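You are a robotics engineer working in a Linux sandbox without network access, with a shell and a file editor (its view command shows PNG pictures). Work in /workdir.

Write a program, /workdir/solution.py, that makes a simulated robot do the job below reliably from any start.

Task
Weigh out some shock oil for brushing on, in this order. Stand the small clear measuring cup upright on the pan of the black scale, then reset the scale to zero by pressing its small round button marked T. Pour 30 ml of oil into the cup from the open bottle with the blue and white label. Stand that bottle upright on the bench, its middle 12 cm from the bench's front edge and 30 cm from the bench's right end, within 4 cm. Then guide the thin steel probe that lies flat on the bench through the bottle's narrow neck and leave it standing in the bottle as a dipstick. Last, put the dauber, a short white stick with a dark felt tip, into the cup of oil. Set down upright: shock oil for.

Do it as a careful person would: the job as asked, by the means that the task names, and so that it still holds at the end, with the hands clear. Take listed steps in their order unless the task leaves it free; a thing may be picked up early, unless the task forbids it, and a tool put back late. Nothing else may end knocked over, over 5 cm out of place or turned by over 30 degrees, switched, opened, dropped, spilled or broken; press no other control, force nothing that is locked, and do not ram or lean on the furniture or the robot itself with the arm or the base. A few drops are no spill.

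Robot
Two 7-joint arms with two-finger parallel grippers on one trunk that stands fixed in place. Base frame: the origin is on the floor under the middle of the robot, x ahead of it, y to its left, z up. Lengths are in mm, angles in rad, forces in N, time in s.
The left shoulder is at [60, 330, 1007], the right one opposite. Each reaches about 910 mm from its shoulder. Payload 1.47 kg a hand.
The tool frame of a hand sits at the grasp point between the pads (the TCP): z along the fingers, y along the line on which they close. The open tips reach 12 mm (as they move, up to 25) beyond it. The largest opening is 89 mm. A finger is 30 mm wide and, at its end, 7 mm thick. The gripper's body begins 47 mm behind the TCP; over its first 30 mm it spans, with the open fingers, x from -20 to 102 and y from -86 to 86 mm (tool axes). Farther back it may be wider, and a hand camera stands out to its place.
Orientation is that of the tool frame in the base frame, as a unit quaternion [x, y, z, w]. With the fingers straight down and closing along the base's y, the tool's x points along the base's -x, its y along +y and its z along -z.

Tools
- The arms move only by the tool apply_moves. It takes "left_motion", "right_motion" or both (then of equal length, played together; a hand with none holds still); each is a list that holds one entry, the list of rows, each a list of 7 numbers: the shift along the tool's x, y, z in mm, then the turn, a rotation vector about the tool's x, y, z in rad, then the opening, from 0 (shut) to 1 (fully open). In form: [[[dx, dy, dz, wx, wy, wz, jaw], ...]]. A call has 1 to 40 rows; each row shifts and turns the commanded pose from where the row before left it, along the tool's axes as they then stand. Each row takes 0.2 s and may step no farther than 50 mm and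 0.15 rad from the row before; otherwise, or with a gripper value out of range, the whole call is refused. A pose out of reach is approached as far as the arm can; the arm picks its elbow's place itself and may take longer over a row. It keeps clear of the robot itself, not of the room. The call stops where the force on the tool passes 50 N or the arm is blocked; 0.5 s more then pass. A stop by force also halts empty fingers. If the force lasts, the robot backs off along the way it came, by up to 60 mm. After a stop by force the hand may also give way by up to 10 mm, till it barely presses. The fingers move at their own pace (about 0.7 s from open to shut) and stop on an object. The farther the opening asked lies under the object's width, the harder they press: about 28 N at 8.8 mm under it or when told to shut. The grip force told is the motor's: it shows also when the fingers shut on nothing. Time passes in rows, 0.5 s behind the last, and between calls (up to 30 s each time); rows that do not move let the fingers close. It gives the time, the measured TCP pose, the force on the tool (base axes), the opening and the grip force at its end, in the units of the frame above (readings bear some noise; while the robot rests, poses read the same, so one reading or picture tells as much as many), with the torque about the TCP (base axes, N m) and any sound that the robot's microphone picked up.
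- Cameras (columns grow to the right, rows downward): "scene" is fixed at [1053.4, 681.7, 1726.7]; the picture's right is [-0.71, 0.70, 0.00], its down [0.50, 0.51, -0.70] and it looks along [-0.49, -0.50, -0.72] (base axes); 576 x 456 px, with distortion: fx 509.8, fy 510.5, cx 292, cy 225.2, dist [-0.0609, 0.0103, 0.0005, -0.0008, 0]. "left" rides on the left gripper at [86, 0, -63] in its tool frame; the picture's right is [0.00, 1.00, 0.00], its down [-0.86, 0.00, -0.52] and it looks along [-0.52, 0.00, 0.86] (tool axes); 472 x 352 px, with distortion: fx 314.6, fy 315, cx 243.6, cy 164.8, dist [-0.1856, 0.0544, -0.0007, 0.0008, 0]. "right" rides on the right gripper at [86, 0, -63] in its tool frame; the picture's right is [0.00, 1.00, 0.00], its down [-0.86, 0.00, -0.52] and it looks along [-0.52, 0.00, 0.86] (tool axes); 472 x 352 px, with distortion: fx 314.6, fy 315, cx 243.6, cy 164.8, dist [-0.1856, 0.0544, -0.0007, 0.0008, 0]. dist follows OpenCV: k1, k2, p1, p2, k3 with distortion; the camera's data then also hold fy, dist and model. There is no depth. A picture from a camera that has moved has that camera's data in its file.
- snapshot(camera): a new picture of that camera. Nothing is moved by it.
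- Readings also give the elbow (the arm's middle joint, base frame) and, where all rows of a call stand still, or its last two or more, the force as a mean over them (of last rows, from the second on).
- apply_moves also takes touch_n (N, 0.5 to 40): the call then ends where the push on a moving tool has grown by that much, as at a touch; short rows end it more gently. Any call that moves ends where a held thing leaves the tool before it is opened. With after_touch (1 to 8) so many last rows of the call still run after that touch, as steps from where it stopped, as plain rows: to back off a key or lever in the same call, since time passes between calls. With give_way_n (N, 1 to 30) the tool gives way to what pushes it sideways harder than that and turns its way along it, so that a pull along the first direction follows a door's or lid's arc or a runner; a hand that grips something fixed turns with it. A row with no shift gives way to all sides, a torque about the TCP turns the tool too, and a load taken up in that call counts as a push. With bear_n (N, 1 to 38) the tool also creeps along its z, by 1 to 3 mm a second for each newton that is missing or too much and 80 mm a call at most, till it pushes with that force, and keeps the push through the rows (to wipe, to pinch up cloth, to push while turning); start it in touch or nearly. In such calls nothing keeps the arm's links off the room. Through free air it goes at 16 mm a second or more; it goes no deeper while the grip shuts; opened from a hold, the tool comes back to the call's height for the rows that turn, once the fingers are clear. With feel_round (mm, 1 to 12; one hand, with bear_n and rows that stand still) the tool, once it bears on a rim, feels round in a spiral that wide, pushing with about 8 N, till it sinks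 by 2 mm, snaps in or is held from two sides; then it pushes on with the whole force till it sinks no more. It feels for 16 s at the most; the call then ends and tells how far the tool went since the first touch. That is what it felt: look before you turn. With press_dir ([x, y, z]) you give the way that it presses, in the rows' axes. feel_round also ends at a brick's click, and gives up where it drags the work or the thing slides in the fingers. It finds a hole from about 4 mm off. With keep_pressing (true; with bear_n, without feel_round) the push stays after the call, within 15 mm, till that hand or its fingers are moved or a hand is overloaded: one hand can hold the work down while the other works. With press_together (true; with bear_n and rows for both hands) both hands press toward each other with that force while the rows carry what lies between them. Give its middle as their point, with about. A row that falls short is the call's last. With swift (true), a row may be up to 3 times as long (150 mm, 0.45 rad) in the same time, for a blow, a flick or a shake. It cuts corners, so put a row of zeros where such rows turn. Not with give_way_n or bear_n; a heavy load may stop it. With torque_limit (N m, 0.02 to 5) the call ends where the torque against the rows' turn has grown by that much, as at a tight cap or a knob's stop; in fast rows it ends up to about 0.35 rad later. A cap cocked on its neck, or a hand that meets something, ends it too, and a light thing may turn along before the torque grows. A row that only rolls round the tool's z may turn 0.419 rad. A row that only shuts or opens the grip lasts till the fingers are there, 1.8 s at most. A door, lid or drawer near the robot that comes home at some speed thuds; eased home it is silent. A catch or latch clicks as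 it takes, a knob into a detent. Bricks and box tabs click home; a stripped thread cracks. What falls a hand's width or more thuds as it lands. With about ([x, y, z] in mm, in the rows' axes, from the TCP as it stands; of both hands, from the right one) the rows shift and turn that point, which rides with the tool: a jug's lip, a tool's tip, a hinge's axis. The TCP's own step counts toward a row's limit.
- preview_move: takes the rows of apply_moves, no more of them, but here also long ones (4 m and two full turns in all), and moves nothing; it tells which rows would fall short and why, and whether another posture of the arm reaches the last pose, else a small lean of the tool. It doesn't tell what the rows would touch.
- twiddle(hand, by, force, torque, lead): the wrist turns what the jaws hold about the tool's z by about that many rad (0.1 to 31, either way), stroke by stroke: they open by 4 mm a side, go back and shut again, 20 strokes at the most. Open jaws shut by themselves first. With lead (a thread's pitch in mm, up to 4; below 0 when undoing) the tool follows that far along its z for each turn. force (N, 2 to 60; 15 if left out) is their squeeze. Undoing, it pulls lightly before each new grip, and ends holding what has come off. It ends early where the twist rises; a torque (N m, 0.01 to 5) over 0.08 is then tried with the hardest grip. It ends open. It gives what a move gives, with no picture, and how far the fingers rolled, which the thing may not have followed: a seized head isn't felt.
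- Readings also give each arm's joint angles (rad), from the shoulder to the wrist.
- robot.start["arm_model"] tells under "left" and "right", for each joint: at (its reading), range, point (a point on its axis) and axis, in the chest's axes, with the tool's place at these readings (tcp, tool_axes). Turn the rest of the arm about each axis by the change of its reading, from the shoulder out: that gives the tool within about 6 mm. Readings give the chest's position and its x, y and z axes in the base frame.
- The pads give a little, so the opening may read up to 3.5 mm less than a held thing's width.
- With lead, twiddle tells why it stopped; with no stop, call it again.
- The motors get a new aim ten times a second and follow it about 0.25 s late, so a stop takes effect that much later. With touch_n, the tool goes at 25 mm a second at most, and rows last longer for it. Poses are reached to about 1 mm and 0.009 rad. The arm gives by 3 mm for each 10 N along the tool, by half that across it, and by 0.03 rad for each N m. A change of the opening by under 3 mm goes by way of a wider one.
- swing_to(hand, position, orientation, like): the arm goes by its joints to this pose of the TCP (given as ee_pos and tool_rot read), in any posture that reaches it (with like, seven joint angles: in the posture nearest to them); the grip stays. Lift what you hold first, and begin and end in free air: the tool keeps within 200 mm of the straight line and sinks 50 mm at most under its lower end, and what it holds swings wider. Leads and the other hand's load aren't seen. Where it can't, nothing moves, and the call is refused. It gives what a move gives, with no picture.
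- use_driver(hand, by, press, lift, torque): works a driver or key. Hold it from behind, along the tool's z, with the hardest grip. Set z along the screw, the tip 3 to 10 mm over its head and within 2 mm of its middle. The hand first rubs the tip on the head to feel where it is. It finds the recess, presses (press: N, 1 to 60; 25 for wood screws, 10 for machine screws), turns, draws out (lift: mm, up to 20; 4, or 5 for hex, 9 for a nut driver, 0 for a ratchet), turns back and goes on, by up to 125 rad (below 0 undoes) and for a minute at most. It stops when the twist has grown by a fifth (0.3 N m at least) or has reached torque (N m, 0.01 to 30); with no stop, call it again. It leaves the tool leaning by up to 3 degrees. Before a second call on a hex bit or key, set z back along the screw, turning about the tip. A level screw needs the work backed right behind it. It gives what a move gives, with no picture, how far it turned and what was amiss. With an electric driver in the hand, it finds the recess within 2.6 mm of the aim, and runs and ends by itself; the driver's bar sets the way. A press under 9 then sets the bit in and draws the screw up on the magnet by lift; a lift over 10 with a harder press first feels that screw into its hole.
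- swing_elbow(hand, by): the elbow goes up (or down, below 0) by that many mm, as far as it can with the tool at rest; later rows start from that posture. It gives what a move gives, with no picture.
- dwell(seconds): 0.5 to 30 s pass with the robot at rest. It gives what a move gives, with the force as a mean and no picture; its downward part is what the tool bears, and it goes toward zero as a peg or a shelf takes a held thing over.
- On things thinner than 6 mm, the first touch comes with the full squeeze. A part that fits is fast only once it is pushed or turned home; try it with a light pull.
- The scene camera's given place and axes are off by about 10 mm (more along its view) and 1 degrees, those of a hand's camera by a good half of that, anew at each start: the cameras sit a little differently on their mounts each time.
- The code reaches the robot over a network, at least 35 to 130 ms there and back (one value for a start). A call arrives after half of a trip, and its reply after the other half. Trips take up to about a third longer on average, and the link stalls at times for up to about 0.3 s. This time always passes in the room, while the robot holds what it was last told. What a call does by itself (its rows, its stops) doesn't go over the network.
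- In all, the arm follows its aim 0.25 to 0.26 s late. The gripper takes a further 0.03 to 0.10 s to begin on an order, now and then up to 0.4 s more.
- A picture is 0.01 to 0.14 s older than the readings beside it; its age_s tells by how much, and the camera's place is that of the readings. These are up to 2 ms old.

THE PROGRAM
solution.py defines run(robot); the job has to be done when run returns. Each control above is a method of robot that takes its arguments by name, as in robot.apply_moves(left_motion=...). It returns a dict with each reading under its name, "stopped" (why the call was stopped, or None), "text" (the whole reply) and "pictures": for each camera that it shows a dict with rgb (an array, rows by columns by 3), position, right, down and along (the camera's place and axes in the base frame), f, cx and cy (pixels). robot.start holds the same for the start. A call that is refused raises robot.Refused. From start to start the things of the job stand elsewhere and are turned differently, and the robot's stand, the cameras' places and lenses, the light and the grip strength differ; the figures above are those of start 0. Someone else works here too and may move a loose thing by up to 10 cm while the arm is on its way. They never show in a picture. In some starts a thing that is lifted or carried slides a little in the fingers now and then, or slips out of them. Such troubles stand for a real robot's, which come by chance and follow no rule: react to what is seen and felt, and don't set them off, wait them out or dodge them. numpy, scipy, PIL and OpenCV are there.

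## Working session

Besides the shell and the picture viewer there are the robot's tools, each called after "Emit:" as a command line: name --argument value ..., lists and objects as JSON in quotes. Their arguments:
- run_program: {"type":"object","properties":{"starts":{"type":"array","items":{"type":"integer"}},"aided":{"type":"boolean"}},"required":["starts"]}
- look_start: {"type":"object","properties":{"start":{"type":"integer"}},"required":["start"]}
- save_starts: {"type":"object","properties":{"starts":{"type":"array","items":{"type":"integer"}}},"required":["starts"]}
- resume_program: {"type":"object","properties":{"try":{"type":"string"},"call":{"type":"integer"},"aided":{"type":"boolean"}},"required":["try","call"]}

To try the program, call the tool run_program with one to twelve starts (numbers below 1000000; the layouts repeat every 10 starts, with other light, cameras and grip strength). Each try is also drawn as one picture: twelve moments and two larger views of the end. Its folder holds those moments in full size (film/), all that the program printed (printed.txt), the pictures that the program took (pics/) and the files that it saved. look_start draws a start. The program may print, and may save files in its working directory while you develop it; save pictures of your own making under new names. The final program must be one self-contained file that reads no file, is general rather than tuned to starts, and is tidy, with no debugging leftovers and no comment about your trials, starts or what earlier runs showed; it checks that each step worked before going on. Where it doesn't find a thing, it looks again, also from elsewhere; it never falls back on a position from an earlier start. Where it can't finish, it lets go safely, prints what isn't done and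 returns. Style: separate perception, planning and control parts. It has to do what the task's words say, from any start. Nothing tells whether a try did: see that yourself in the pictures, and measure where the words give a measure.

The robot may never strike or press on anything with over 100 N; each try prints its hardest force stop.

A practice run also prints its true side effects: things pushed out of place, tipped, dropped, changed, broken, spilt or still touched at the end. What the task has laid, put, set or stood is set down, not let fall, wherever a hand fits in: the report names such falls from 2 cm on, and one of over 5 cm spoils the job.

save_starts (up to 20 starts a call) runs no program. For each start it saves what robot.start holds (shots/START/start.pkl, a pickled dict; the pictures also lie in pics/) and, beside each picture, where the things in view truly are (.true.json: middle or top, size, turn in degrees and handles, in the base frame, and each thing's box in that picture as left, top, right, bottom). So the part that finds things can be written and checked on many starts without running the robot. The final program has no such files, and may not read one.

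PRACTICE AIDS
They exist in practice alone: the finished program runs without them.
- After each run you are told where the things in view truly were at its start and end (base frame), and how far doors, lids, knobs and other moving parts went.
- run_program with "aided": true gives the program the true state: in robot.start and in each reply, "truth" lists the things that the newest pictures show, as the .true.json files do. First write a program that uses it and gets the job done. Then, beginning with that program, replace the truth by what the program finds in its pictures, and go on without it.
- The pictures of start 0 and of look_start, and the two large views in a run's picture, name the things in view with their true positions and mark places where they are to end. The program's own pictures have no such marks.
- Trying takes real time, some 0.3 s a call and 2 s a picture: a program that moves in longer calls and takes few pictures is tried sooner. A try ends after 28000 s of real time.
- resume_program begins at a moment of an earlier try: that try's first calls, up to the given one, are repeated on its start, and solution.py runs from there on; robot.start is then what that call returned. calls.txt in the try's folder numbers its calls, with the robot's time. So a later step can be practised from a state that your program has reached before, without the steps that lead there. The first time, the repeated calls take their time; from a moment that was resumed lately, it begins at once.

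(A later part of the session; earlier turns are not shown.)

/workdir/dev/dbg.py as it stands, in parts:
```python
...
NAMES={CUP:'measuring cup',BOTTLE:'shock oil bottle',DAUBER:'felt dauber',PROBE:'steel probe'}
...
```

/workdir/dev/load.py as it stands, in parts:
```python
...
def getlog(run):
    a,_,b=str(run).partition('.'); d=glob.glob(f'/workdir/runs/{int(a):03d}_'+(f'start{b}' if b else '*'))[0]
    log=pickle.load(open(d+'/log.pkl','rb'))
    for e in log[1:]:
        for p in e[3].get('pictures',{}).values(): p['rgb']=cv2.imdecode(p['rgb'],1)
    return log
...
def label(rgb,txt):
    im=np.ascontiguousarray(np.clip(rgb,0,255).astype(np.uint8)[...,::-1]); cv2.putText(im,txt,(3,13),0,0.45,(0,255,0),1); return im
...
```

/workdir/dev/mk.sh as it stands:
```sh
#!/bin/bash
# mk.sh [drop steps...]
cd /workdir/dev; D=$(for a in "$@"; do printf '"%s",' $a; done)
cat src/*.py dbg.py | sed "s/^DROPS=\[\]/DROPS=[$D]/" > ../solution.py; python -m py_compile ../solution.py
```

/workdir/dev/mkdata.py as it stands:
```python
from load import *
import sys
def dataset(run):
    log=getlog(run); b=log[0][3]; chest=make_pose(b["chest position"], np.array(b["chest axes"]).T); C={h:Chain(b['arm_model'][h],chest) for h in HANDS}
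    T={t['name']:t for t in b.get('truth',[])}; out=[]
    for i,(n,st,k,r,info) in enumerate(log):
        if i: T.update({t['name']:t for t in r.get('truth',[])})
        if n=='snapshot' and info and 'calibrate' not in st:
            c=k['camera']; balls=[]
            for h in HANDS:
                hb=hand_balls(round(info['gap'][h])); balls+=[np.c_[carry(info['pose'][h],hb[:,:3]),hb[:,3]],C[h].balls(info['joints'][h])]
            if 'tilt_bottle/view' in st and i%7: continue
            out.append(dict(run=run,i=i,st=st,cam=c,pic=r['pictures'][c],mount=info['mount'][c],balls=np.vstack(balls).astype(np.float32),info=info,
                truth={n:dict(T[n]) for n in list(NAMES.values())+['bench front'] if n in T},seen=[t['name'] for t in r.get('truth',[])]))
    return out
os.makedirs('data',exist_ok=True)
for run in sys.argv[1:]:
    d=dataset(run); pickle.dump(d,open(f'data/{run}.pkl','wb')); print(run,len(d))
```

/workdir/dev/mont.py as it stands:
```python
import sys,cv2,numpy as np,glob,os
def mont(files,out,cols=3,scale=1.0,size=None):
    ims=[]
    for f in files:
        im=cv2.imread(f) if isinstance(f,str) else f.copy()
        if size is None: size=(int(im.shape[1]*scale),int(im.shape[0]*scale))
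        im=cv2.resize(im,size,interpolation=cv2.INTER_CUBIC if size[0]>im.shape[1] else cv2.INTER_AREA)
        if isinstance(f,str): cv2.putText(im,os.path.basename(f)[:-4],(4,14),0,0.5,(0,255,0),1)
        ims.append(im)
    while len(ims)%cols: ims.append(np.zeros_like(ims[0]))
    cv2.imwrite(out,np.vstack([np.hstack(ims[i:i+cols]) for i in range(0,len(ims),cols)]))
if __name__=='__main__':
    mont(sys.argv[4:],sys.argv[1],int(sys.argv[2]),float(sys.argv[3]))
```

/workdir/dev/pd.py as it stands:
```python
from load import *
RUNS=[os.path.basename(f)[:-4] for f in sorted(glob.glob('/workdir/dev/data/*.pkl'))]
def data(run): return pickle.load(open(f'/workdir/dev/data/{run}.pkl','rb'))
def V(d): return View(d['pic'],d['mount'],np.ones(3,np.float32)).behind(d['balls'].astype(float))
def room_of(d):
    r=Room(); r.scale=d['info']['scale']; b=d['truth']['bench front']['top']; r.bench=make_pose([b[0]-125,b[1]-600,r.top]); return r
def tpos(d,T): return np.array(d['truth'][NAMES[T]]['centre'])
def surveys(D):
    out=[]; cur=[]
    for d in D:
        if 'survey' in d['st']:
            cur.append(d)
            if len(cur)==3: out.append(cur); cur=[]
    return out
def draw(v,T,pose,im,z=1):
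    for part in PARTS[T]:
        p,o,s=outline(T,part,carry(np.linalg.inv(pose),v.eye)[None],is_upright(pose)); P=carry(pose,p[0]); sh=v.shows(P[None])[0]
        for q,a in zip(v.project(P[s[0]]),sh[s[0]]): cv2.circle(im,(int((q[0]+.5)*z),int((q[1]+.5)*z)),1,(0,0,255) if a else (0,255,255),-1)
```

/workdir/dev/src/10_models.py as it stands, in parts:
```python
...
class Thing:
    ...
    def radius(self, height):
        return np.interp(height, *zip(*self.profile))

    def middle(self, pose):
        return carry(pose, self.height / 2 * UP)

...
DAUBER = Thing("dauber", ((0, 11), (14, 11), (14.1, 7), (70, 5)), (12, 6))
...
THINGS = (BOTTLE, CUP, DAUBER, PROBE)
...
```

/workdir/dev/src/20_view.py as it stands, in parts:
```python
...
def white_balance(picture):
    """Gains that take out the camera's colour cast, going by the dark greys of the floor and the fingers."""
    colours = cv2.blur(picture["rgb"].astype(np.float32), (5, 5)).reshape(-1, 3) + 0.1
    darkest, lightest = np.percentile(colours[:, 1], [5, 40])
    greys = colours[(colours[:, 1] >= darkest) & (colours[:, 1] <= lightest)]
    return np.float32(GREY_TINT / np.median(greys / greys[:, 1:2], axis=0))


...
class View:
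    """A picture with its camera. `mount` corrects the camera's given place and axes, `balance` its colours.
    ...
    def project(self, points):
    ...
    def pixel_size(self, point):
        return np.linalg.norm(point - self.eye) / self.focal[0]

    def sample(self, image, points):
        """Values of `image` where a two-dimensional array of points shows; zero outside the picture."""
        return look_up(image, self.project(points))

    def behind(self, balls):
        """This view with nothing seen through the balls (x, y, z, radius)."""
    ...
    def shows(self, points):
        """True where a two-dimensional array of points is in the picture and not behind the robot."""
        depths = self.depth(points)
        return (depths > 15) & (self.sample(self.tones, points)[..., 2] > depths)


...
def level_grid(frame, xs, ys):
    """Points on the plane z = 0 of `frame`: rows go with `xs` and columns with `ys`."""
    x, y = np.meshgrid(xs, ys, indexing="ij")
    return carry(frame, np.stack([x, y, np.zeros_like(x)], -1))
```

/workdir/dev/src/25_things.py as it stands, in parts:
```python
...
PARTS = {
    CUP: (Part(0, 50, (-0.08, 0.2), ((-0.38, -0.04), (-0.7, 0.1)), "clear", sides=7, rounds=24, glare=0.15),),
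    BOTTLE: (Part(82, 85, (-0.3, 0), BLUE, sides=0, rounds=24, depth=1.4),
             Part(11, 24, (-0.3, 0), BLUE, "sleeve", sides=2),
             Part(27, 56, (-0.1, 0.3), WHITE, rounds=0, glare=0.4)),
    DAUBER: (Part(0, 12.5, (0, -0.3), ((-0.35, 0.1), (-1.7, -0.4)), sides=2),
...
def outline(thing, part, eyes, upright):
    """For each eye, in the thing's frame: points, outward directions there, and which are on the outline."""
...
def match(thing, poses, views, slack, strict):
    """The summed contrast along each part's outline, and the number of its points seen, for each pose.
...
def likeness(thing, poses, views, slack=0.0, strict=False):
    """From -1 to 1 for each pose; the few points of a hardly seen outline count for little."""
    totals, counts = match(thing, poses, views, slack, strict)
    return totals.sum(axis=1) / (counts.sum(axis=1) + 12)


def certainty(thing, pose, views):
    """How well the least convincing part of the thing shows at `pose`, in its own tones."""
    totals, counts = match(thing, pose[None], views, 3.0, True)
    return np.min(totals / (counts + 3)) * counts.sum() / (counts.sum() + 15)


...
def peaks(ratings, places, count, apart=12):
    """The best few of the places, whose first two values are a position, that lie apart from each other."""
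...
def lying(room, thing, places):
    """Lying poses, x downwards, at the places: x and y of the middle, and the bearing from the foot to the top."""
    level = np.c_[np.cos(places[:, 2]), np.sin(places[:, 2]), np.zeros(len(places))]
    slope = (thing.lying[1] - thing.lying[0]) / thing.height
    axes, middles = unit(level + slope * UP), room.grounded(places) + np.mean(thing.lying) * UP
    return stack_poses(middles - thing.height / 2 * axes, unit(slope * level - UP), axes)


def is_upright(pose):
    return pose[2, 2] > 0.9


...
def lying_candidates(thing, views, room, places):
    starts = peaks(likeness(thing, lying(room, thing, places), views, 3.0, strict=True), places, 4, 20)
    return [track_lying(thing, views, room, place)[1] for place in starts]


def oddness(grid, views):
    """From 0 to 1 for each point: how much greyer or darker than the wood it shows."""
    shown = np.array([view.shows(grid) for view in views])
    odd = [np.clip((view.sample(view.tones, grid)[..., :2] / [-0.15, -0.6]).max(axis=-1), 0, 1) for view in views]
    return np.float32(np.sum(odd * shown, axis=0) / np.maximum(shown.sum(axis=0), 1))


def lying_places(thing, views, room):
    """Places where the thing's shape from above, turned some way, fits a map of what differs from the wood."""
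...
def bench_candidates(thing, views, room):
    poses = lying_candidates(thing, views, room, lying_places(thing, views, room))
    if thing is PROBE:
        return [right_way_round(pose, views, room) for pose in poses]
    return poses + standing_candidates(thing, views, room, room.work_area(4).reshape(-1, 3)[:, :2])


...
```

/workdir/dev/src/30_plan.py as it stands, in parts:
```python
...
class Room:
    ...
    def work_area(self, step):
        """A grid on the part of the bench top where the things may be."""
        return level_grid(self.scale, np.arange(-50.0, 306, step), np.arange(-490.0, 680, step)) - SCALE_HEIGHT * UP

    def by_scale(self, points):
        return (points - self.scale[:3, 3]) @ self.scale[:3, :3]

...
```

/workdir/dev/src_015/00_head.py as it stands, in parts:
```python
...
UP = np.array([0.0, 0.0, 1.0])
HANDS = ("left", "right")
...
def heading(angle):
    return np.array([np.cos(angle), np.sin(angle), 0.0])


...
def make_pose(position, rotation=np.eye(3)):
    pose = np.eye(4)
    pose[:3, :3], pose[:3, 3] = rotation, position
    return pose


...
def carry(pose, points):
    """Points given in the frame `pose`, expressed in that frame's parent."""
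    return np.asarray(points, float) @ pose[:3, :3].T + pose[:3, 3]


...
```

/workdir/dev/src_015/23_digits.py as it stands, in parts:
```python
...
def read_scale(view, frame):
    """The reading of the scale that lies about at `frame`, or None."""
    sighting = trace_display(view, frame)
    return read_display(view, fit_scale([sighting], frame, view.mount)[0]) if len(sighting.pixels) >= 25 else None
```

```bash
cd /workdir/dev; export OMP_NUM_THREADS=1 OPENBLAS_NUM_THREADS=1; python - <<'EOF'
from load import *
log=getlog('26.14')
for e in (log[0],log[-1]):
    for t in e[3].get('truth',[]):
        if 'oil' in t['name'] or 'cup' in t['name'] or 'scale' in t['name']: print({k:v for k,v in t.items() if k!='box'})
    print()
for i,(n,st,k,r,info) in enumerate(log):
    if 'tilt' in st and n=='snapshot' and k['camera'] not in info['load']:
        v=View(r['pictures'][k['camera']],info['mount'][k['camera']]); (h,(_,p,_)),=info['load'].items()
        print(i,round(r.get('t',0),1),round(np.degrees(np.arccos((info['pose'][h]@p)[2,2])),1),read_scale(v,info['scale']),end=' | ')
EOF
ls /workdir/runs/026_start14; cat /workdir/runs/026_start14/printed.txt
```

```text
{'name': 'measuring cup', 'centre': [603.0, 223.0, 885.0], 'size': [50.0, 49.0, 50.0], 'yaw': 36.0, 'tilt': 0, 'foot_top_z': [860.0, 910.0]}
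{'name': 'kitchen scale pan', 'top': [688.0, 50.0, 878.0], 'size': [146.0, 140.0], 'yaw': -90.0}
{'name': 'kitchen scale tare button', 'centre': [584.0, -5.0, 879.0], 'handles': [[584.0, -5.0, 881.0]], 'moves': 'slides', 'axis': [0.0, 0.0, -1.0], 'now': -0.0, 'shut_open': [0.0, 2.0]}
{'name': 'shock oil bottle', 'centre': [677.0, 269.0, 909.0], 'size': [36.0, 36.0, 98.0], 'yaw': 146.0, 'tilt': 0, 'foot_top_z': [860.0, 958.0]}
{'name': 'shock oil', 'top': [677.0, 269.0, 864.0], 'size': [22.0, 22.0], 'yaw': 146.0}
{'name': 'kitchen scale', 'centre': [670.0, 50.0, 869.0], 'size': [170.0, 220.0, 18.0], 'yaw': -90.0, 'tilt': 0, 'foot_top_z': [860.0, 878.0]}

{'name': 'measuring cup', 'centre': [687.0, 48.0, 903.0], 'size': [50.0, 49.0, 50.0], 'yaw': 24.0, 'tilt': 0, 'foot_top_z': [878.0, 928.0]}
{'name': 'kitchen scale pan', 'top': [688.0, 50.0, 878.0], 'size': [146.0, 140.0], 'yaw': -90.0}
{'name': 'kitchen scale tare button', 'centre': [584.0, -5.0, 879.0], 'handles': [[584.0, -5.0, 881.0]], 'moves': 'slides', 'axis': [0.0, 0.0, -1.0], 'now': -0.0, 'shut_open': [0.0, 2.0]}
{'name': 'shock oil bottle', 'centre': [645.0, -149.0, 909.0], 'size': [36.0, 36.0, 98.0], 'yaw': 113.0, 'tilt': 0, 'foot_top_z': [860.0, 958.0]}
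{'name': 'shock oil', 'top': [645.0, -149.0, 864.0], 'size': [22.0, 22.0], 'yaw': 113.0}

calls.txt
film
film.png
log.pkl
notes.pkl
pics
printed.txt
solution.py
Done, with 28 g of oil in the cup.
t 448 calls 284Traceback (most recent call last):
  File "<stdin>", line 8, in <module>
TypeError: argument of type 'NoneType' is not iterable
```

View /workdir/runs/026_start135/film.png

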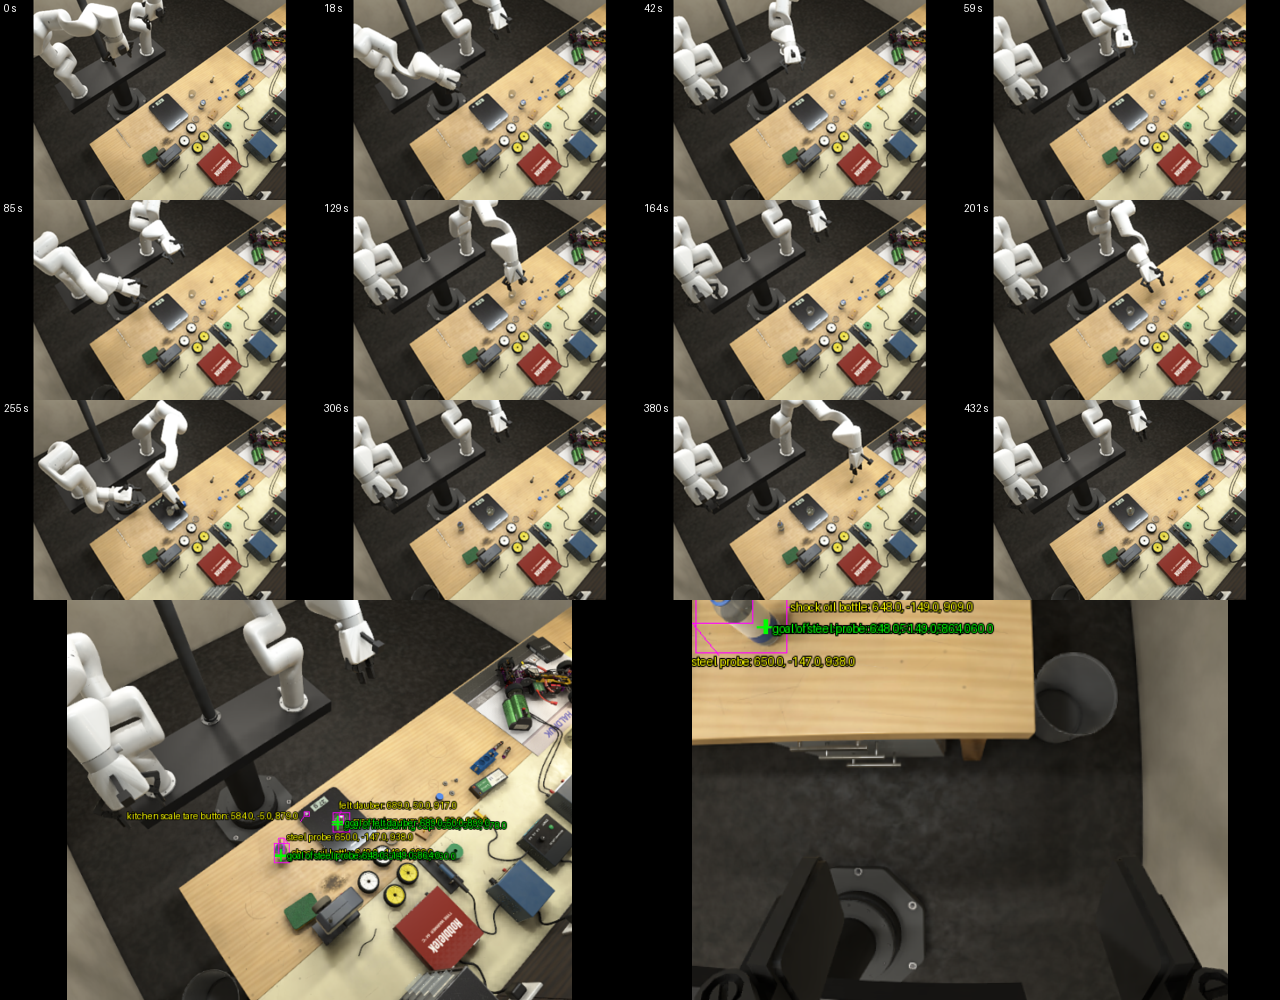

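```bash
cd /workdir/dev; export OMP_NUM_THREADS=1 OPENBLAS_NUM_THREADS=1; cat > t_tr.py <<'EOF'
from load import *
import sys
for run in sys.argv[1:]:
  log=getlog(run); print(run,end=': '); t=0
  for i,(n,st,k,r,info) in enumerate(log):
    t=r.get('t',t)
    if st and st.startswith('pour_oil') and n=='snapshot' and info['load'] and k['camera'] not in info['load']:
        v=View(r['pictures'][k['camera']],info['mount'][k['camera']]); (h,(_,p,_)),=info['load'].items()
        print(f"{t:.0f}s {np.degrees(np.arccos((info['pose'][h]@p)[2,2])):.1f}:{read_scale(v,info['scale'])}",end=' | ')
  print()
EOF
python t_tr.py 26.14 26.135 26.108
```

```text
26.14: 235s 0.4:0 | 239s 60.0:0 | 239s 60.0:0 | 242s 61.7:0 | 243s 63.8:0 | 245s 65.8:0 | 246s 67.9:0 | 248s 69.5:0 | 249s 71.8:0 | 251s 72.9:0 | 252s 73.8:0 | 254s 74.9:0 | 255s 75.8:0 | 256s 77.0:2 | 258s 77.8:3 | 260s 78.8:5 | 261s 79.9:6 | 262s 80.6:8 | 264s 81.7:9 | 266s 82.8:11 | 267s 83.8:13 | 268s 84.7:15 | 270s 85.4:17 | 271s 85.8:19 | 273s 86.3:21 | 274s 87.2:22 | 276s 87.5:24 | 277s 88.3:25 | 279s 88.8:26 | 280s 89.5:28 | 287s 0.2:28 | 
26.135: 224s 0.2:0 | 228s 59.9:0 | 228s 59.9:0 | 231s 62.0:0 | 232s 63.7:0 | 234s 65.7:0 | 235s 67.9:0 | 236s 69.8:0 | 238s 72.1:0 | 239s 72.8:0 | 240s 74.1:0 | 242s 74.9:0 | 243s 76.0:0 | 244s 77.0:2 | 246s 77.7:3 | 247s 79.0:4 | 248s 80.0:5 | 250s 81.0:7 | 251s 81.9:9 | 253s 82.9:11 | 254s 84.1:13 | 255s 84.8:15 | 257s 85.5:17 | 258s 86.1:19 | 260s 86.5:21 | 261s 87.0:22 | 263s 87.5:24 | 264s 88.5:25 | 265s 89.0:26 | 267s 89.6:27 | 268s 90.1:29 | 275s 0.4:29 | 
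26.108: 274s 0.2:0 | 278s 60.1:0 | 278s 59.9:0 | 281s 62.0:0 | 282s 63.8:0 | 284s 65.9:0 | 285s 68.1:0 | 286s 70.1:0 | 288s 72.1:0 | 290s 72.9:0 | 291s 73.9:0 | 293s 74.9:0 | 294s 75.9:0 | 296s 77.0:2 | 297s 78.2:4 | 298s 79.0:5 | 300s 80.0:7 | 302s 81.1:9 | 303s 82.0:10 | 304s 82.9:12 | 306s 83.9:14 | 307s 85.0:17 | 309s 85.5:18 | 310s 86.2:20 | 312s 86.8:22 | 313s 87.4:23 | 315s 88.1:25 | 316s 88.6:26 | 318s 89.1:27 | 319s 89.9:29 | 326s 0.0:29 | 
```

```bash
cd /workdir/dev; ./mk.sh stand_cup_on_pan stand_probe_in_bottle put_dauber_in_cup; grep -n "^DROPS" ../solution.py
```

```text
1942:DROPS=["stand_cup_on_pan","stand_probe_in_bottle","put_dauber_in_cup",]
```

Emit:
run_program --starts '[2,33,34,36]' --aided true

```text
start 2: the program ran to its end; ended at 1167 s after 590 calls; force stops 0; side effects: dauber was dropped, not set down; picture: runs/027_start2/film.png
truly, at the start (base frame, mm): measuring cup middle [662.0, 175.0, 885.0], turned 145.0 degrees; kitchen scale pan top [688.0, 0.0, 878.0], turned -90.0 degrees; kitchen scale tare button middle [584.0, -55.0, 879.0], slid to -0.0 (shut 0.0, open 2.0); shock oil bottle middle [783.0, 186.0, 909.0], turned 147.0 degrees; bench front top [655.0, 100.0, 860.0], turned -90.0 degrees; steel probe middle [626.0, -320.0, 863.0], turned -90.0 degrees; shock oil top [783.0, 186.0, 864.0], turned 147.0 degrees; felt dauber middle [724.0, 343.0, 895.0], turned -67.0 degrees; kitchen scale middle [670.0, 0.0, 869.0], turned -90.0 degrees
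truly, at the end (base frame, mm): measuring cup middle [687.0, 1.0, 903.0], turned 127.0 degrees; kitchen scale pan top [688.0, 0.0, 878.0], turned -90.0 degrees; kitchen scale tare button middle [584.0, -55.0, 879.0], slid to -0.0 (shut 0.0, open 2.0); shock oil bottle middle [644.0, -198.0, 909.0], turned 116.0 degrees; bench front top [655.0, 100.0, 860.0], turned -90.0 degrees; steel probe middle [643.0, -196.0, 938.0], turned -116.0 degrees; shock oil top [644.0, -198.0, 864.0], turned 116.0 degrees; felt dauber middle [684.0, 356.0, 869.0], turned -162.0 degrees
truly, parts that move: kitchen scale tare button slides from 0 (shut) to 2 (open) mm: -0 at the start, -0 to 1.4 on the way, -0 at the end; steering wheel of the transmitter turns from 0 (shut) to 35 (open) degrees: -0 at the start, -0 to -0 on the way, -0 at the end; transmitter switch slides from 0 (shut) to 8 (open) mm: 0 at the start, 0 to 0 on the way, 0 at the end; battery hatch turns from 0 (shut) to 150 (open) degrees: -0 at the start, -0 to -0 on the way, -0 at the end; throttle trigger slides from 0 (shut) to 12 (open) mm: -0 at the start, -0 to -0 on the way, -0 at the end
  [75] DROP stand_cup_on_pan 2 [676.  87. 953.]
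  [75] stand_cup_on_pan/bring/travel/move: Mishap: the left arm stopped: emulated stand_cup_on_pan.
  [267] DROP stand_probe_in_bottle 4 [ 578. -320. 1079.]
  [267] stand_probe_in_bottle/bring/travel/move: Mishap: the right arm stopped: emulated stand_probe_in_bottle.
  [342] DROP put_dauber_in_cup 4 [ 713.  252. 1026.]
  [342] put_dauber_in_cup/bring/travel/move: Mishap: the left arm stopped: emulated put_dauber_in_cup.
  [372] miss dauber
  [399] miss dauber
  [417] refused swing_to it found no way there; nothing moved
  [425] miss dauber
  [424] survey/park/travel/move: Mishap: the dauber was not found.
  [452] miss dauber
  [451] err search probe [ 6.1 -5.7 -0.6] 9
  [479] miss dauber
  [506] miss dauber
  [505] survey/park/travel/move: Mishap: the dauber was not found.
  [533] miss dauber
  [532] err search probe [ 5.7 -5.7 -0.6] 9
  [560] miss dauber
  [587] miss dauber
  [586] survey/park/travel/move: Mishap: the dauber was not found.
Not done: put dauber in cup.
t 1167 calls 587

start 33: the program ran to its end; ended at 314 s after 142 calls; force stops 0; side effects: oil cup tipped; oil cup was dropped, not set down; picture: runs/027_start33/film.png
truly, at the start (base frame, mm): measuring cup middle [730.0, 225.0, 885.0], turned -107.0 degrees; kitchen scale pan top [638.0, 0.0, 878.0], turned -90.0 degrees; kitchen scale tare button middle [534.0, -55.0, 879.0], slid to -0.0 (shut 0.0, open 2.0); shock oil bottle middle [632.0, 245.0, 909.0], turned 54.0 degrees; bench front top [605.0, 100.0, 860.0], turned -90.0 degrees; steel probe middle [576.0, -320.0, 863.0], turned -90.0 degrees; shock oil top [632.0, 245.0, 864.0], turned 54.0 degrees; felt dauber middle [536.0, 281.0, 895.0], turned -118.0 degrees; kitchen scale middle [620.0, 0.0, 869.0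], turned -90.0 degrees
truly, at the end (base frame, mm): measuring cup middle [677.0, 224.0, 882.0], turned -32.0 degrees; kitchen scale pan top [638.0, 0.0, 878.0], turned -90.0 degrees; kitchen scale tare button middle [534.0, -55.0, 879.0], slid to -0.0 (shut 0.0, open 2.0); shock oil bottle middle [632.0, 245.0, 909.0], turned 54.0 degrees; bench front top [605.0, 100.0, 860.0], turned -90.0 degrees; steel probe middle [576.0, -320.0, 863.0], turned -90.0 degrees; shock oil top [632.0, 245.0, 864.0], turned 54.0 degrees; felt dauber middle [536.0, 281.0, 895.0], turned -118.0 degrees; pinion gear middle [747.0, 389.0, 865.0], turned -40.0 degrees; pinion gear middle [763.0, 428.0, 865.0], turned -90.0 degrees; oil bottle cap middle [770.0, 330.0, 867.0], turned -90.0 degrees; steering wheel of the transmitter middle [811.0, -218.0, 1016.0], turned to -0.0 degrees (shut 0.0, open 35.0); sponge middle [770.0, -253.0, 876.0]; pinion gear middle [786.0, 378.0, 865.0], turned 10.0 degrees
truly, parts that move: kitchen scale tare button slides from 0 (shut) to 2 (open) mm: -0 at the start, -0 to -0 on the way, -0 at the end; steering wheel of the transmitter turns from 0 (shut) to 35 (open) degrees: -0 at the start, -0 to -0 on the way, -0 at the end; transmitter switch slides from 0 (shut) to 8 (open) mm: 0 at the start, 0 to 0 on the way, 0 at the end
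  [78] DROP stand_cup_on_pan 5 [659.  56. 955.]
  [78] stand_cup_on_pan/bring/travel/move: Mishap: the left arm stopped: emulated stand_cup_on_pan.
  [101] survey/park/travel/move: Mishap: the left arm has no clear way to the cup.
  [121] survey/park/travel/move: Mishap: the left arm has no clear way to the cup.
  [141] survey/park/travel/move: Mishap: the left arm has no clear way to the cup.
Not done: stand cup on pan, reset scale, pour oil, stand bottle, stand probe in bottle, put dauber in cup.
t 314 calls 142

start 34: the program ran to its end; ended at 1318 s after 661 calls; force stops 0; side effects: dauber on the floor; dauber was dropped, not set down; picture: runs/027_start34/film.png
truly, at the start (base frame, mm): measuring cup middle [603.0, 223.0, 885.0], turned 36.0 degrees; kitchen scale pan top [688.0, 50.0, 878.0], turned -90.0 degrees; kitchen scale tare button middle [584.0, -5.0, 879.0], slid to -0.0 (shut 0.0, open 2.0); shock oil bottle middle [677.0, 269.0, 909.0], turned 146.0 degrees; bench front top [655.0, 150.0, 860.0], turned -90.0 degrees; steel probe middle [625.0, -270.0, 863.0], turned -90.0 degrees; shock oil top [677.0, 269.0, 864.0], turned 146.0 degrees; felt dauber middle [568.0, 552.0, 895.0], turned -104.0 degrees; kitchen scale middle [670.0, 50.0, 869.0], turned -90.0 degrees
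truly, at the end (base frame, mm): measuring cup middle [688.0, 51.0, 903.0], turned 28.0 degrees; kitchen scale pan top [688.0, 50.0, 878.0], turned -90.0 degrees; kitchen scale tare button middle [584.0, -5.0, 879.0], slid to -0.0 (shut 0.0, open 2.0); shock oil bottle middle [643.0, -147.0, 909.0], turned 126.0 degrees; bench front top [655.0, 150.0, 860.0], turned -90.0 degrees; steel probe middle [642.0, -144.0, 938.0], turned -112.0 degrees; shock oil top [643.0, -147.0, 864.0], turned 126.0 degrees; felt dauber middle [-13.0, 443.0, 9.0], turned 165.0 degrees
truly, parts that move: kitchen scale tare button slides from 0 (shut) to 2 (open) mm: -0 at the start, -0 to 1.4 on the way, -0 at the end; steering wheel of the transmitter turns from 0 (shut) to 35 (open) degrees: -0 at the start, -0 to -0 on the way, -0 at the end; transmitter switch slides from 0 (shut) to 8 (open) mm: 0 at the start, 0 to 0 on the way, 0 at the end; battery hatch turns from 0 (shut) to 150 (open) degrees: -0 at the start, -0 to -0 on the way, -0 at the end; throttle trigger slides from 0 (shut) to 12 (open) mm: -0 at the start, -0 to -0 on the way, -0 at the end
  [70] DROP stand_cup_on_pan 1 [626. 173. 954.]
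  [70] stand_cup_on_pan/bring/travel/move: Mishap: the left arm stopped: emulated stand_cup_on_pan.
  [143] pour_oil/pick/take_up/view: Mishap: the bottle has slid in the fingers.
  [306] JUMP steel probe [ 0. -8.  1.] stand_probe_in_bottle/pick/tak hand 50
  [308] DROP stand_probe_in_bottle 12 [ 604. -234. 1110.]
  [308] stand_probe_in_bottle/bring/travel/move: Mishap: the right arm stopped: emulated stand_probe_in_bottle.
  [340] miss probe
  [407] DROP put_dauber_in_cup 4 [ 588.  464. 1030.]
  [407] heard thud, thud
  [407] put_dauber_in_cup/bring/travel/move: Mishap: the left arm stopped: emulated put_dauber_in_cup.
  [439] miss dauber
  [466] miss dauber
  [493] miss dauber
  [492] survey/park/travel/move: Mishap: the dauber was not found.
  [522] miss dauber
  [549] miss dauber
  [576] miss dauber
  [575] survey/park/travel/move: Mishap: the dauber was not found.
  [605] miss dauber
  [632] miss dauber
  [659] miss dauber
  [658] survey/park/travel/move: Mishap: the dauber was not found.
Not done: put dauber in cup.
t 1318 calls 659

start 36: the program ran to its end; ended at 1177 s after 594 calls; force stops 0; side effects: dauber was dropped, not set down; picture: runs/027_start36/film.png
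truly, at the start (base frame, mm): measuring cup middle [690.0, 164.0, 885.0], turned 130.0 degrees; kitchen scale pan top [738.0, 0.0, 878.0], turned -90.0 degrees; kitchen scale tare button middle [634.0, -55.0, 879.0], slid to -0.0 (shut 0.0, open 2.0); shock oil bottle middle [810.0, 238.0, 909.0], turned -121.0 degrees; bench front top [705.0, 100.0, 860.0], turned -90.0 degrees; steel probe middle [676.0, -320.0, 863.0], turned -90.0 degrees; shock oil top [810.0, 238.0, 864.0], turned -121.0 degrees; felt dauber middle [693.0, 438.0, 895.0], turned -104.0 degrees; kitchen scale middle [720.0, 0.0, 869.0], turned -90.0 degrees
truly, at the end (base frame, mm): measuring cup middle [737.0, -1.0, 903.0], turned 13.0 degrees; kitchen scale pan top [738.0, 0.0, 878.0], turned -90.0 degrees; kitchen scale tare button middle [634.0, -55.0, 879.0], slid to -0.0 (shut 0.0, open 2.0); shock oil bottle middle [694.0, -199.0, 909.0], turned -153.0 degrees; bench front top [705.0, 100.0, 860.0], turned -90.0 degrees; steel probe middle [695.0, -202.0, 938.0], turned -117.0 degrees; shock oil top [694.0, -199.0, 864.0], turned -153.0 degrees; felt dauber middle [618.0, 292.0, 869.0], turned -97.0 degrees
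truly, parts that move: kitchen scale tare button slides from 0 (shut) to 2 (open) mm: -0 at the start, -0 to 1.5 on the way, -0 at the end; steering wheel of the transmitter turns from 0 (shut) to 35 (open) degrees: -0 at the start, -0 to -0 on the way, -0 at the end; transmitter switch slides from 0 (shut) to 8 (open) mm: 0 at the start, 0 to 0 on the way, 0 at the end; battery hatch turns from 0 (shut) to 150 (open) degrees: -0 at the start, -0 to -0 on the way, -0 at the end; throttle trigger slides from 0 (shut) to 12 (open) mm: -0 at the start, -0 to -0 on the way, -0 at the end
  [62] DROP stand_cup_on_pan 1 [706. 109. 953.]
  [62] stand_cup_on_pan/bring/travel/move: Mishap: the left arm stopped: emulated stand_cup_on_pan.
  [80] refused swing_to it found no way there; nothing moved
  [88] stand_cup_on_pan/pick/take_up/reach_for/view: Mishap: the cup is not where it was.
  [114] err load cup [-1.2  5.2  3.2] -3
  [161] slide bottle 5
  [279] DROP stand_probe_in_bottle 1 [ 628. -317.  983.]
  [279] stand_probe_in_bottle/bring/travel/move: Mishap: the right arm stopped: emulated stand_probe_in_bottle.
  [357] DROP put_dauber_in_cup 7 [ 707.  251. 1031.]
  [357] put_dauber_in_cup/bring/travel/move: Mishap: the left arm stopped: emulated put_dauber_in_cup.
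  [383] miss dauber
  [410] miss dauber
  [437] miss dauber
  [436] survey/park/travel/move: Mishap: the dauber was not found.
  [460] miss dauber
  [487] miss dauber
  [514] miss dauber
  [513] survey/park/travel/move: Mishap: the dauber was not found.
  [537] miss dauber
  [564] miss dauber
  [591] miss dauber
  [590] survey/park/travel/move: Mishap: the dauber was not found.
Not done: put dauber in cup.
t 1177 calls 591
```

```bash
cd /workdir/dev; export OMP_NUM_THREADS=1 OPENBLAS_NUM_THREADS=1; python mkdata.py 27.2 27.33 27.34 27.36 26.27 26.108 26.135 26.128 26.158 26.14; cat > t_ld.py <<'EOF'
from pd import *
import sys
ims=[]
for run in ('27.2','27.36'):
    D=data(run); k=max(i for i,d in enumerate(D) if d['st'].startswith('put_dauber'))
    S=D[k+1:k+16]; room=room_of(S[0]); t=S[3]['truth'][NAMES[DAUBER]]; print({a:b for a,b in t.items() if a!='box'})
    for d in S:
        v=V(d); c=tpos(S[3],DAUBER); q=v.project(c)
        if v.shows(c[None,None])[0,0] and 20<q[0]<450 and 20<q[1]<330:
            r=int(70/v.pixel_size(c)); M=np.float32([[120/r,0,120-q[0]*120/r],[0,120/r,120-q[1]*120/r]])
            ims.append(label(cv2.warpAffine(v.rgb,M,(240,240),flags=cv2.INTER_CUBIC),f"{run} {d['i']} {v.pixel_size(c):.2f}"))
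n=6
cv2.imwrite('/workdir/tmp/m.png',np.vstack([np.hstack((ims+[np.zeros_like(ims[0])]*n)[i:i+n]) for i in range(0,len(ims),n)]))
EOF
python t_ld.py
```

```text
27.2 98
27.33 20
27.34 112
27.36 106
26.27 40
26.108 44
26.135 40
26.128 41
26.158 41
26.14 40
{'name': 'felt dauber', 'centre': [684.0, 356.0, 869.0], 'size': [22.0, 22.0, 70.0], 'yaw': -162.0, 'tilt': 96, 'foot_top_z': [851.0, 887.0]}
{'name': 'felt dauber', 'centre': [618.0, 292.0, 869.0], 'size': [22.0, 22.0, 70.0], 'yaw': -97.0, 'tilt': 96, 'foot_top_z': [854.0, 884.0]}
```

View /workdir/tmp/m.png

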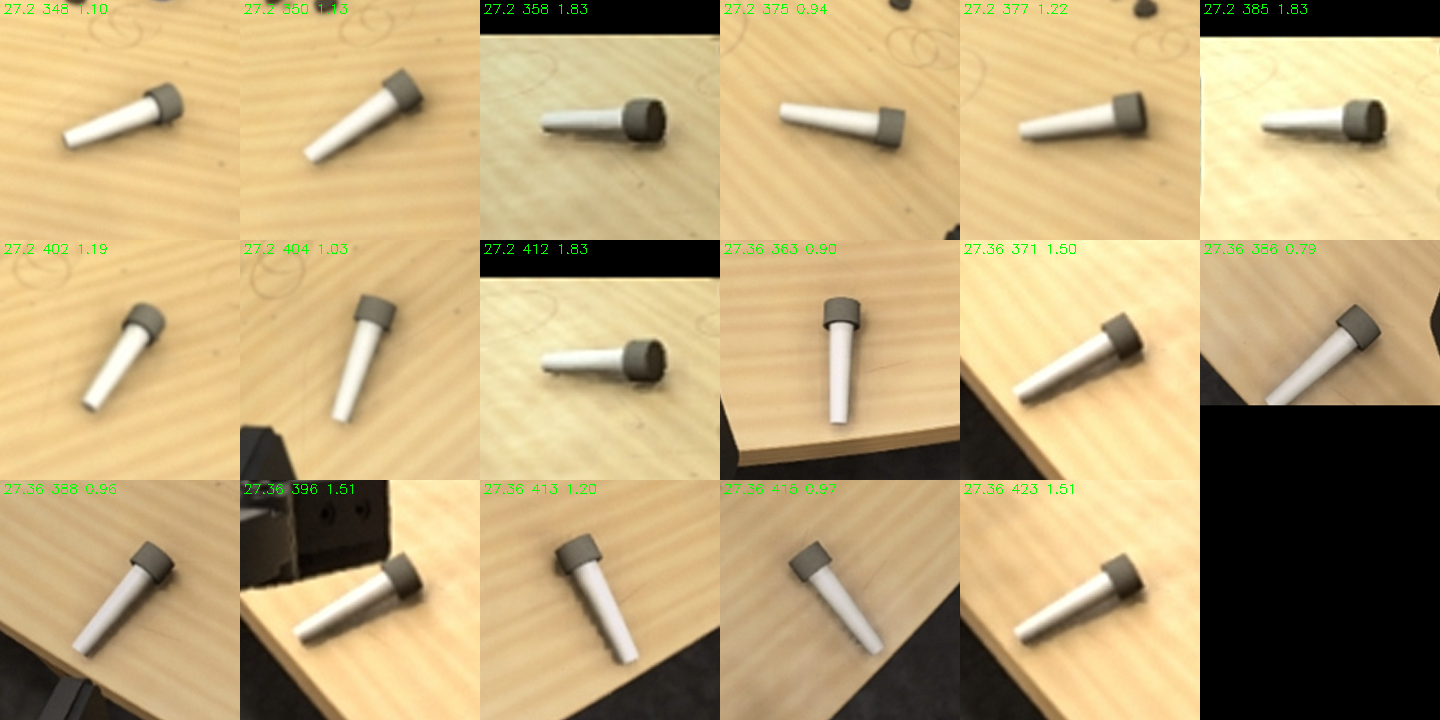

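```bash
cd /workdir/dev; export OMP_NUM_THREADS=1 OPENBLAS_NUM_THREADS=1; cat > t_ld2.py <<'EOF'
from pd import *
import sys
def W(run):
    S0=getlog(run)[0][3]['pictures']; bal={c:white_balance(S0[c]) for c in HANDS}
    return lambda d:View(d['pic'],d['mount'],bal[d['cam']]).behind(d['balls'].astype(float))
if __name__=='__main__':
  for run in ('27.2','27.36'):
    D=data(run); k=max(i for i,d in enumerate(D) if d['st'].startswith('put_dauber')); w=W(run)
    S=D[k+1:k+6]; room=room_of(S[0]); c=tpos(S[3],DAUBER); views=[w(d) for d in S]
    P=bench_candidates(DAUBER,views,room)
    for p in P:
        t,n=match(DAUBER,p[None],views,3.0,True)
        if np.linalg.norm(DAUBER.middle(p)-c)<60: print(run,is_upright(p),DAUBER.middle(p)-c,p[:3,2],(t/(n+3))[0],n[0],certainty(DAUBER,p,views),likeness(DAUBER,p[None],views))
    p=min(P,key=lambda p:np.linalg.norm(DAUBER.middle(p)-c))
    for v in views:
        if v.shows(c[None,None])[0,0]:
            for part in PARTS[DAUBER]:
                pts,o,s=outline(DAUBER,part,carry(np.linalg.inv(p),v.eye)[None],False); pts=carry(p,pts); o=o@p[:3,:3].T
                x=v.sample(v.tones,pts-3*o)[s][:,:2]; print('   ',np.percentile(x,[10,50,90],axis=0).T.ravel())
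EOF
python t_ld2.py
```

```text
    [-0.11 -0.01  0.01 -0.95 -0.3   0.01]
    [-0.02  0.    0.02 -0.08  0.03  0.05]
    [-0.05  0.    0.02 -0.92 -0.25  0.02]
    [-0.02  0.    0.02 -0.11  0.04  0.05]
    [-0.03  0.    0.05 -1.08 -0.    0.  ]
    [-0.    0.    0.   -0.05  0.    0.  ]
27.36 False [-1.4   0.31  0.06] [-0.99  0.12 -0.09] [0.42 0.61] [50. 46.] 0.3656247463352762 [0.46]
27.36 False [-33.4    3.07   0.06] [ 1.   -0.02 -0.09] [-0.09  0.34] [40. 48.] -0.0794761797245428 [0.27]
    [-0.37 -0.25 -0.06 -1.21 -0.54  0.06]
    [-0.4  -0.37 -0.32  0.07  0.18  0.22]
    [-0.21 -0.08  0.22 -1.71 -0.83 -0.46]
    [-0.28 -0.27 -0.13 -0.68 -0.06  0.18]
```

```bash
cd /workdir/dev; export OMP_NUM_THREADS=1 OPENBLAS_NUM_THREADS=1; cat > t_ld3.py <<'EOF'
from t_ld2 import *
for run in ('27.2','27.36'):
    D=data(run); k=max(i for i,d in enumerate(D) if d['st'].startswith('put_dauber')); w=W(run)
    for n in (5,10):
        S=D[k+1:k+1+n]; room=room_of(S[0]); c=tpos(S[3],DAUBER); views=[w(d) for d in S]; print(run,[d['i'] for d in S])
        pl=lying_places(DAUBER,views,room); near=np.linalg.norm(pl[:,:2]-c[:2],axis=1)<12; print(' places near',near.sum(),len(pl), np.flatnonzero(near)[:1]//600)
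        r=likeness(DAUBER,lying(room,DAUBER,pl),views,3.0,strict=True)
        if near.any(): print(' best near',r[near].max(),pl[near][np.argmax(r[near])],'peaks',[(p[:2].round(),round(r[np.all(pl==p,1)].max(),2)) for p in peaks(r,pl,5,20)])
        for p in lying_candidates(DAUBER,views,room,pl): print('   ',DAUBER.middle(p),certainty(DAUBER,p,views).round(2),likeness(DAUBER,p[None],views))
EOF
python t_ld3.py
```

```text
27.2 [348, 350, 354, 358, 368]
 places near 0 18000 []
    [824.36 349.66 868.93] 0.06 [0.37]
    [822.29 404.9  868.93] -0.08 [0.2]
    [791.68 416.17 868.93] -0.08 [0.17]
    [811.62 360.66 868.93] -0.06 [0.28]
27.2 [348, 350, 354, 358, 368, 375, 377, 381, 385, 395]
 places near 600 18000 [27]
 best near 0.5398682759088629 [685.24 356.05   2.1 ] peaks [(array([685., 356.]), np.float64(0.54)), (array([833., 347.]), np.float64(0.12)), (array([814., 367.]), np.float64(0.11)), (array([788., 417.]), np.float64(0.1)), (array([825., 404.]), np.float64(0.08))]
    [683.74 356.05 868.93] 0.42 [0.55]
    [826.48 349.89 868.93] -0.01 [0.37]
    [811.62 360.54 868.93] -0.06 [0.3]
    [789.06 416.19 868.93] -0.09 [0.18]
27.36 [361, 363, 367, 371, 379]
 places near 600 18000 [25]
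 best near 0.4726976589723067 [618.47 292.68   3.  ] peaks [(array([618., 293.]), np.float64(0.47)), (array([589., 295.]), np.float64(0.21)), (array([875., 348.]), np.float64(0.15)), (array([ 845., -128.]), np.float64(0.11)), (array([878., 407.]), np.float64(0.09))]
    [616.6  292.31 869.06] 0.37 [0.46]
    [584.6  295.07 869.06] -0.08 [0.27]
    [877.37 349.46 869.06] 0.03 [0.33]
    [ 844.95 -131.4   869.06] -0.03 [0.18]
27.36 [361, 363, 367, 371, 379, 386, 388, 392, 396, 406]
 places near 600 18000 [25]
 best near 0.537380912593592 [616.47 292.68   3.  ] peaks [(array([616., 293.]), np.float64(0.54)), (array([868., 351.]), np.float64(0.14)), (array([889., 349.]), np.float64(0.1)), (array([832., 413.]), np.float64(0.1)), (array([877., 405.]), np.float64(0.09))]
    [616.85 292.31 869.06] 0.45 [0.48]
    [873.37 349.47 869.06] -0.0 [0.33]
    [880.49 348.59 869.06] 0.01 [0.32]
    [830.39 413.36 869.06] -0.09 [0.2]
```

```bash
cd /workdir/dev; export OMP_NUM_THREADS=1 OPENBLAS_NUM_THREADS=1; cat > t_ld4.py <<'EOF'
from t_ld2 import *
ims=[]
for run in ('27.2','27.36'):
    D=data(run); k=max(i for i,d in enumerate(D) if d['st'].startswith('put_dauber')); w=W(run)
    S=D[k+1:k+6]; room=room_of(S[0]); c=tpos(S[3],DAUBER); views=[w(d) for d in S]
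    grid = room.work_area(2) + 9 * UP; odd=oddness(grid,views); im=np.dstack([odd*255]*3).astype(np.uint8); im=cv2.resize(im,None,fx=2,fy=2)
    pl=lying_places(DAUBER,views,room)[300::600]
    for n,p in enumerate(pl):
        q=room.by_scale(np.array([[p[0],p[1],0]]))[0]; cv2.putText(im,str(n),(int(q[1]+490),int(q[0]+50)),0,0.4,(0,0,255),1)
    ims.append(im)
cv2.imwrite('/workdir/tmp/m.png',np.vstack(ims))
EOF
python t_ld4.py
```

```text
(no output)
```

View /workdir/tmp/m.png

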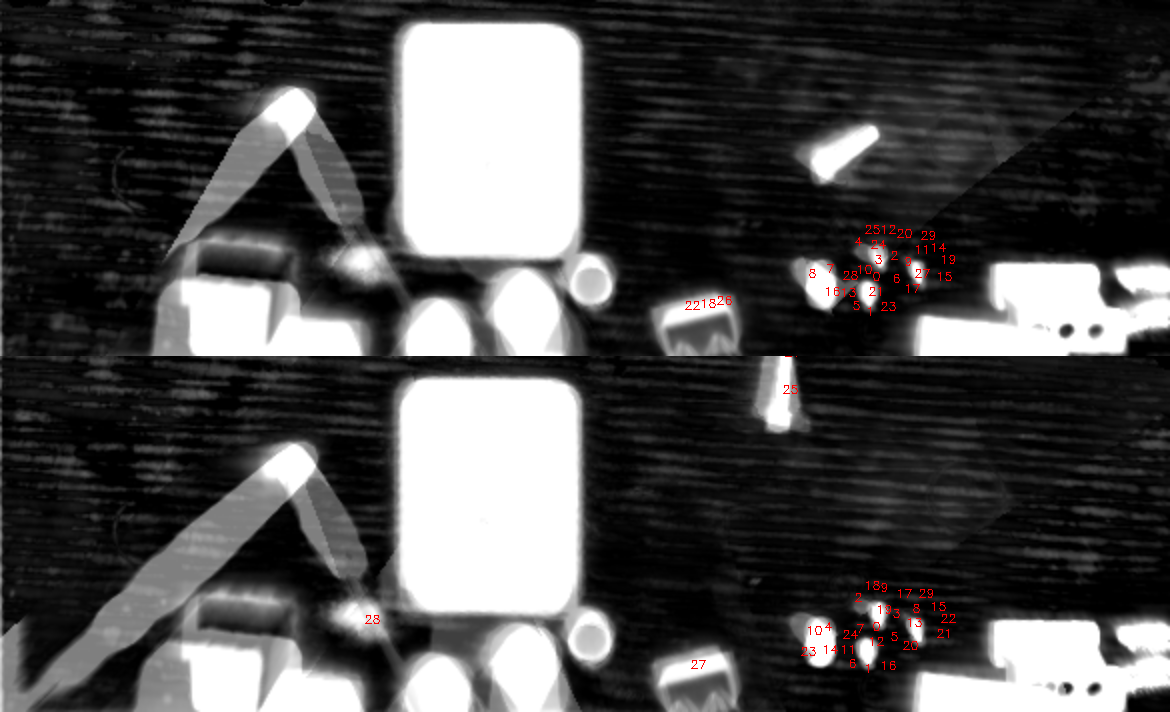

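```bash
cd /workdir/dev; export OMP_NUM_THREADS=1 OPENBLAS_NUM_THREADS=1; cat > t_ld5.py <<'EOF'
from t_ld2 import *
def ranks(thing, views, room, c):
    grid = room.work_area(2) + np.mean(thing.lying) * UP
    odd = oddness(grid, views); out=[]
    for a,b,wt in ((3,0,2),(2,0.5,2),(2,0.5,1.2),(1,0.8,1.5),(1,0.8,2)):
        rim=a+b*np.mean(thing.lying)
        span = 2.0 * np.arange(-(thing.height // 4 + 13), thing.height // 4 + 14)
        patch = level_grid(make_pose(np.zeros(3), room.scale[:3, :3]), span, span)
        yaws = np.arange(0, 2 * np.pi, 7 / thing.height)
        scores = []
        for yaw in yaws:
            along, across = patch @ heading(yaw), patch @ heading(yaw + np.pi / 2)
            beyond = np.maximum(np.abs(across) - thing.radius(along + thing.height / 2), np.abs(along) - thing.height / 2)
            inside, round_it = np.clip(0.5 - beyond / 2, 0, 1), (beyond > rim) & (beyond < rim+7)
            shape = np.float32(inside / inside.sum() - wt * round_it / round_it.sum())
            scores.append(cv2.filter2D(odd, -1, shape, borderType=cv2.BORDER_REPLICATE))
        scores, spots = np.reshape(scores, (len(yaws), -1)).T, grid.reshape(-1, 3)[:, :2]
        best = np.array(list(peaks(scores.max(axis=1), np.c_[spots, range(len(spots))], 60, 15)))
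        d=np.abs(best[:,:2]-c[:2]).max(axis=1); k=np.flatnonzero(d<9)
        out.append(f'{k[0]}' if len(k) else f'-({d.min():.0f})')
    return out
for run in sys.argv[1:]:
    D=data(run); w=W(run); seen=set()
    for k,d in enumerate(D):
        if d['st'].startswith('survey') and (k==0 or not D[k-1]['st'].startswith('survey')):
            S=[e for e in D[k:k+5] if e['st'].startswith('survey')]; S=S[:4+('look_at' in S[-1]['st'])]; views=[w(e) for e in S]; room=room_of(S[0])
            for T in THINGS:
                t=S[-1]['truth'][NAMES[T]]; c=tpos(S[-1],T)
                if 60<t['tilt']<120 and 850<c[2]<890 and (T,*c.round(-1)) not in seen: seen.add((T,*c.round(-1))); print(run,d['i'],T.name,c,*ranks(T,views,room,c),flush=True)
EOF
python t_ld5.py 27.2 27.33 27.34 27.36 18.0 18.1 18.2 19.0 19.2 17.0 17.1 17.2 17.3 15.12 26.108 26.158 20.27
```

```text
27.2 49 probe [ 626. -320.  863.] 0 0 0 0 0
27.2 275 probe [ 654. -333.  863.] 0 0 0 0 0
27.2 348 dauber [684. 356. 869.] 48 7 1 1 4
27.33 52 probe [ 576. -320.  863.] 0 0 0 0 0
27.33 85 cup [677. 224. 882.] -(54) 52 7 15 25
27.34 42 probe [ 625. -270.  863.] 0 0 0 0 0
27.34 314 probe [ 656. -250.  863.] 0 0 0 0 0
27.36 38 probe [ 676. -320.  863.] 0 0 0 0 0
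27.36 67 cup [695. 233. 881.] 9 0 0 0 0
27.36 361 dauber [618. 292. 869.] 25 12 2 4 7
18.0 51 probe [ 575. -320.  863.] 0 0 0 0 0
18.0 84 cup [665. 162. 881.] 0 0 0 0 0
18.1 49 probe [ 626. -270.  863.] 0 0 0 0 0
18.2 49 probe [ 626. -320.  863.] 0 0 0 0 0
18.2 82 cup [702. 186. 881.] 7 0 0 0 0
19.0 51 probe [ 575. -320.  863.] 0 0 0 0 0
19.0 273 probe [ 539. -164.  863.] 0 0 0 0 0
19.2 49 probe [ 626. -320.  863.] 0 0 0 0 0
19.2 82 cup [709. 179. 881.] 5 0 0 0 0
19.2 124 cup [622. 194. 882.] 7 0 0 0 0
17.0 51 probe [ 575. -320.  863.] 0 0 0 0 0
17.0 80 cup [730. 282. 882.] 10 1 0 0 0
17.1 49 probe [ 626. -270.  863.] 0 0 0 0 0
17.1 80 cup [777. 227. 881.] -(19) 38 12 25 37
17.2 49 probe [ 626. -320.  863.] 0 0 0 0 0
17.2 299 probe [ 671. -335.  863.] 0 0 0 0 0
17.3 51 probe [ 576. -320.  863.] 0 0 0 0 0
17.3 275 bottle [ 619. -120.  884.] -(113) -(18) 9 17 59
15.12 45 probe [ 626. -320.  863.] 0 0 0 0 0
15.12 112 bottle [601. 219. 878.] -(13) 0 0 0 0
26.108 46 probe [ 675. -270.  863.] 0 0 0 0 0
26.158 48 probe [ 676. -270.  863.] 0 0 0 0 0
Still running in the background as job /tmp/bash_jobs.1000/60add0f5a102 (pid 5727).
```

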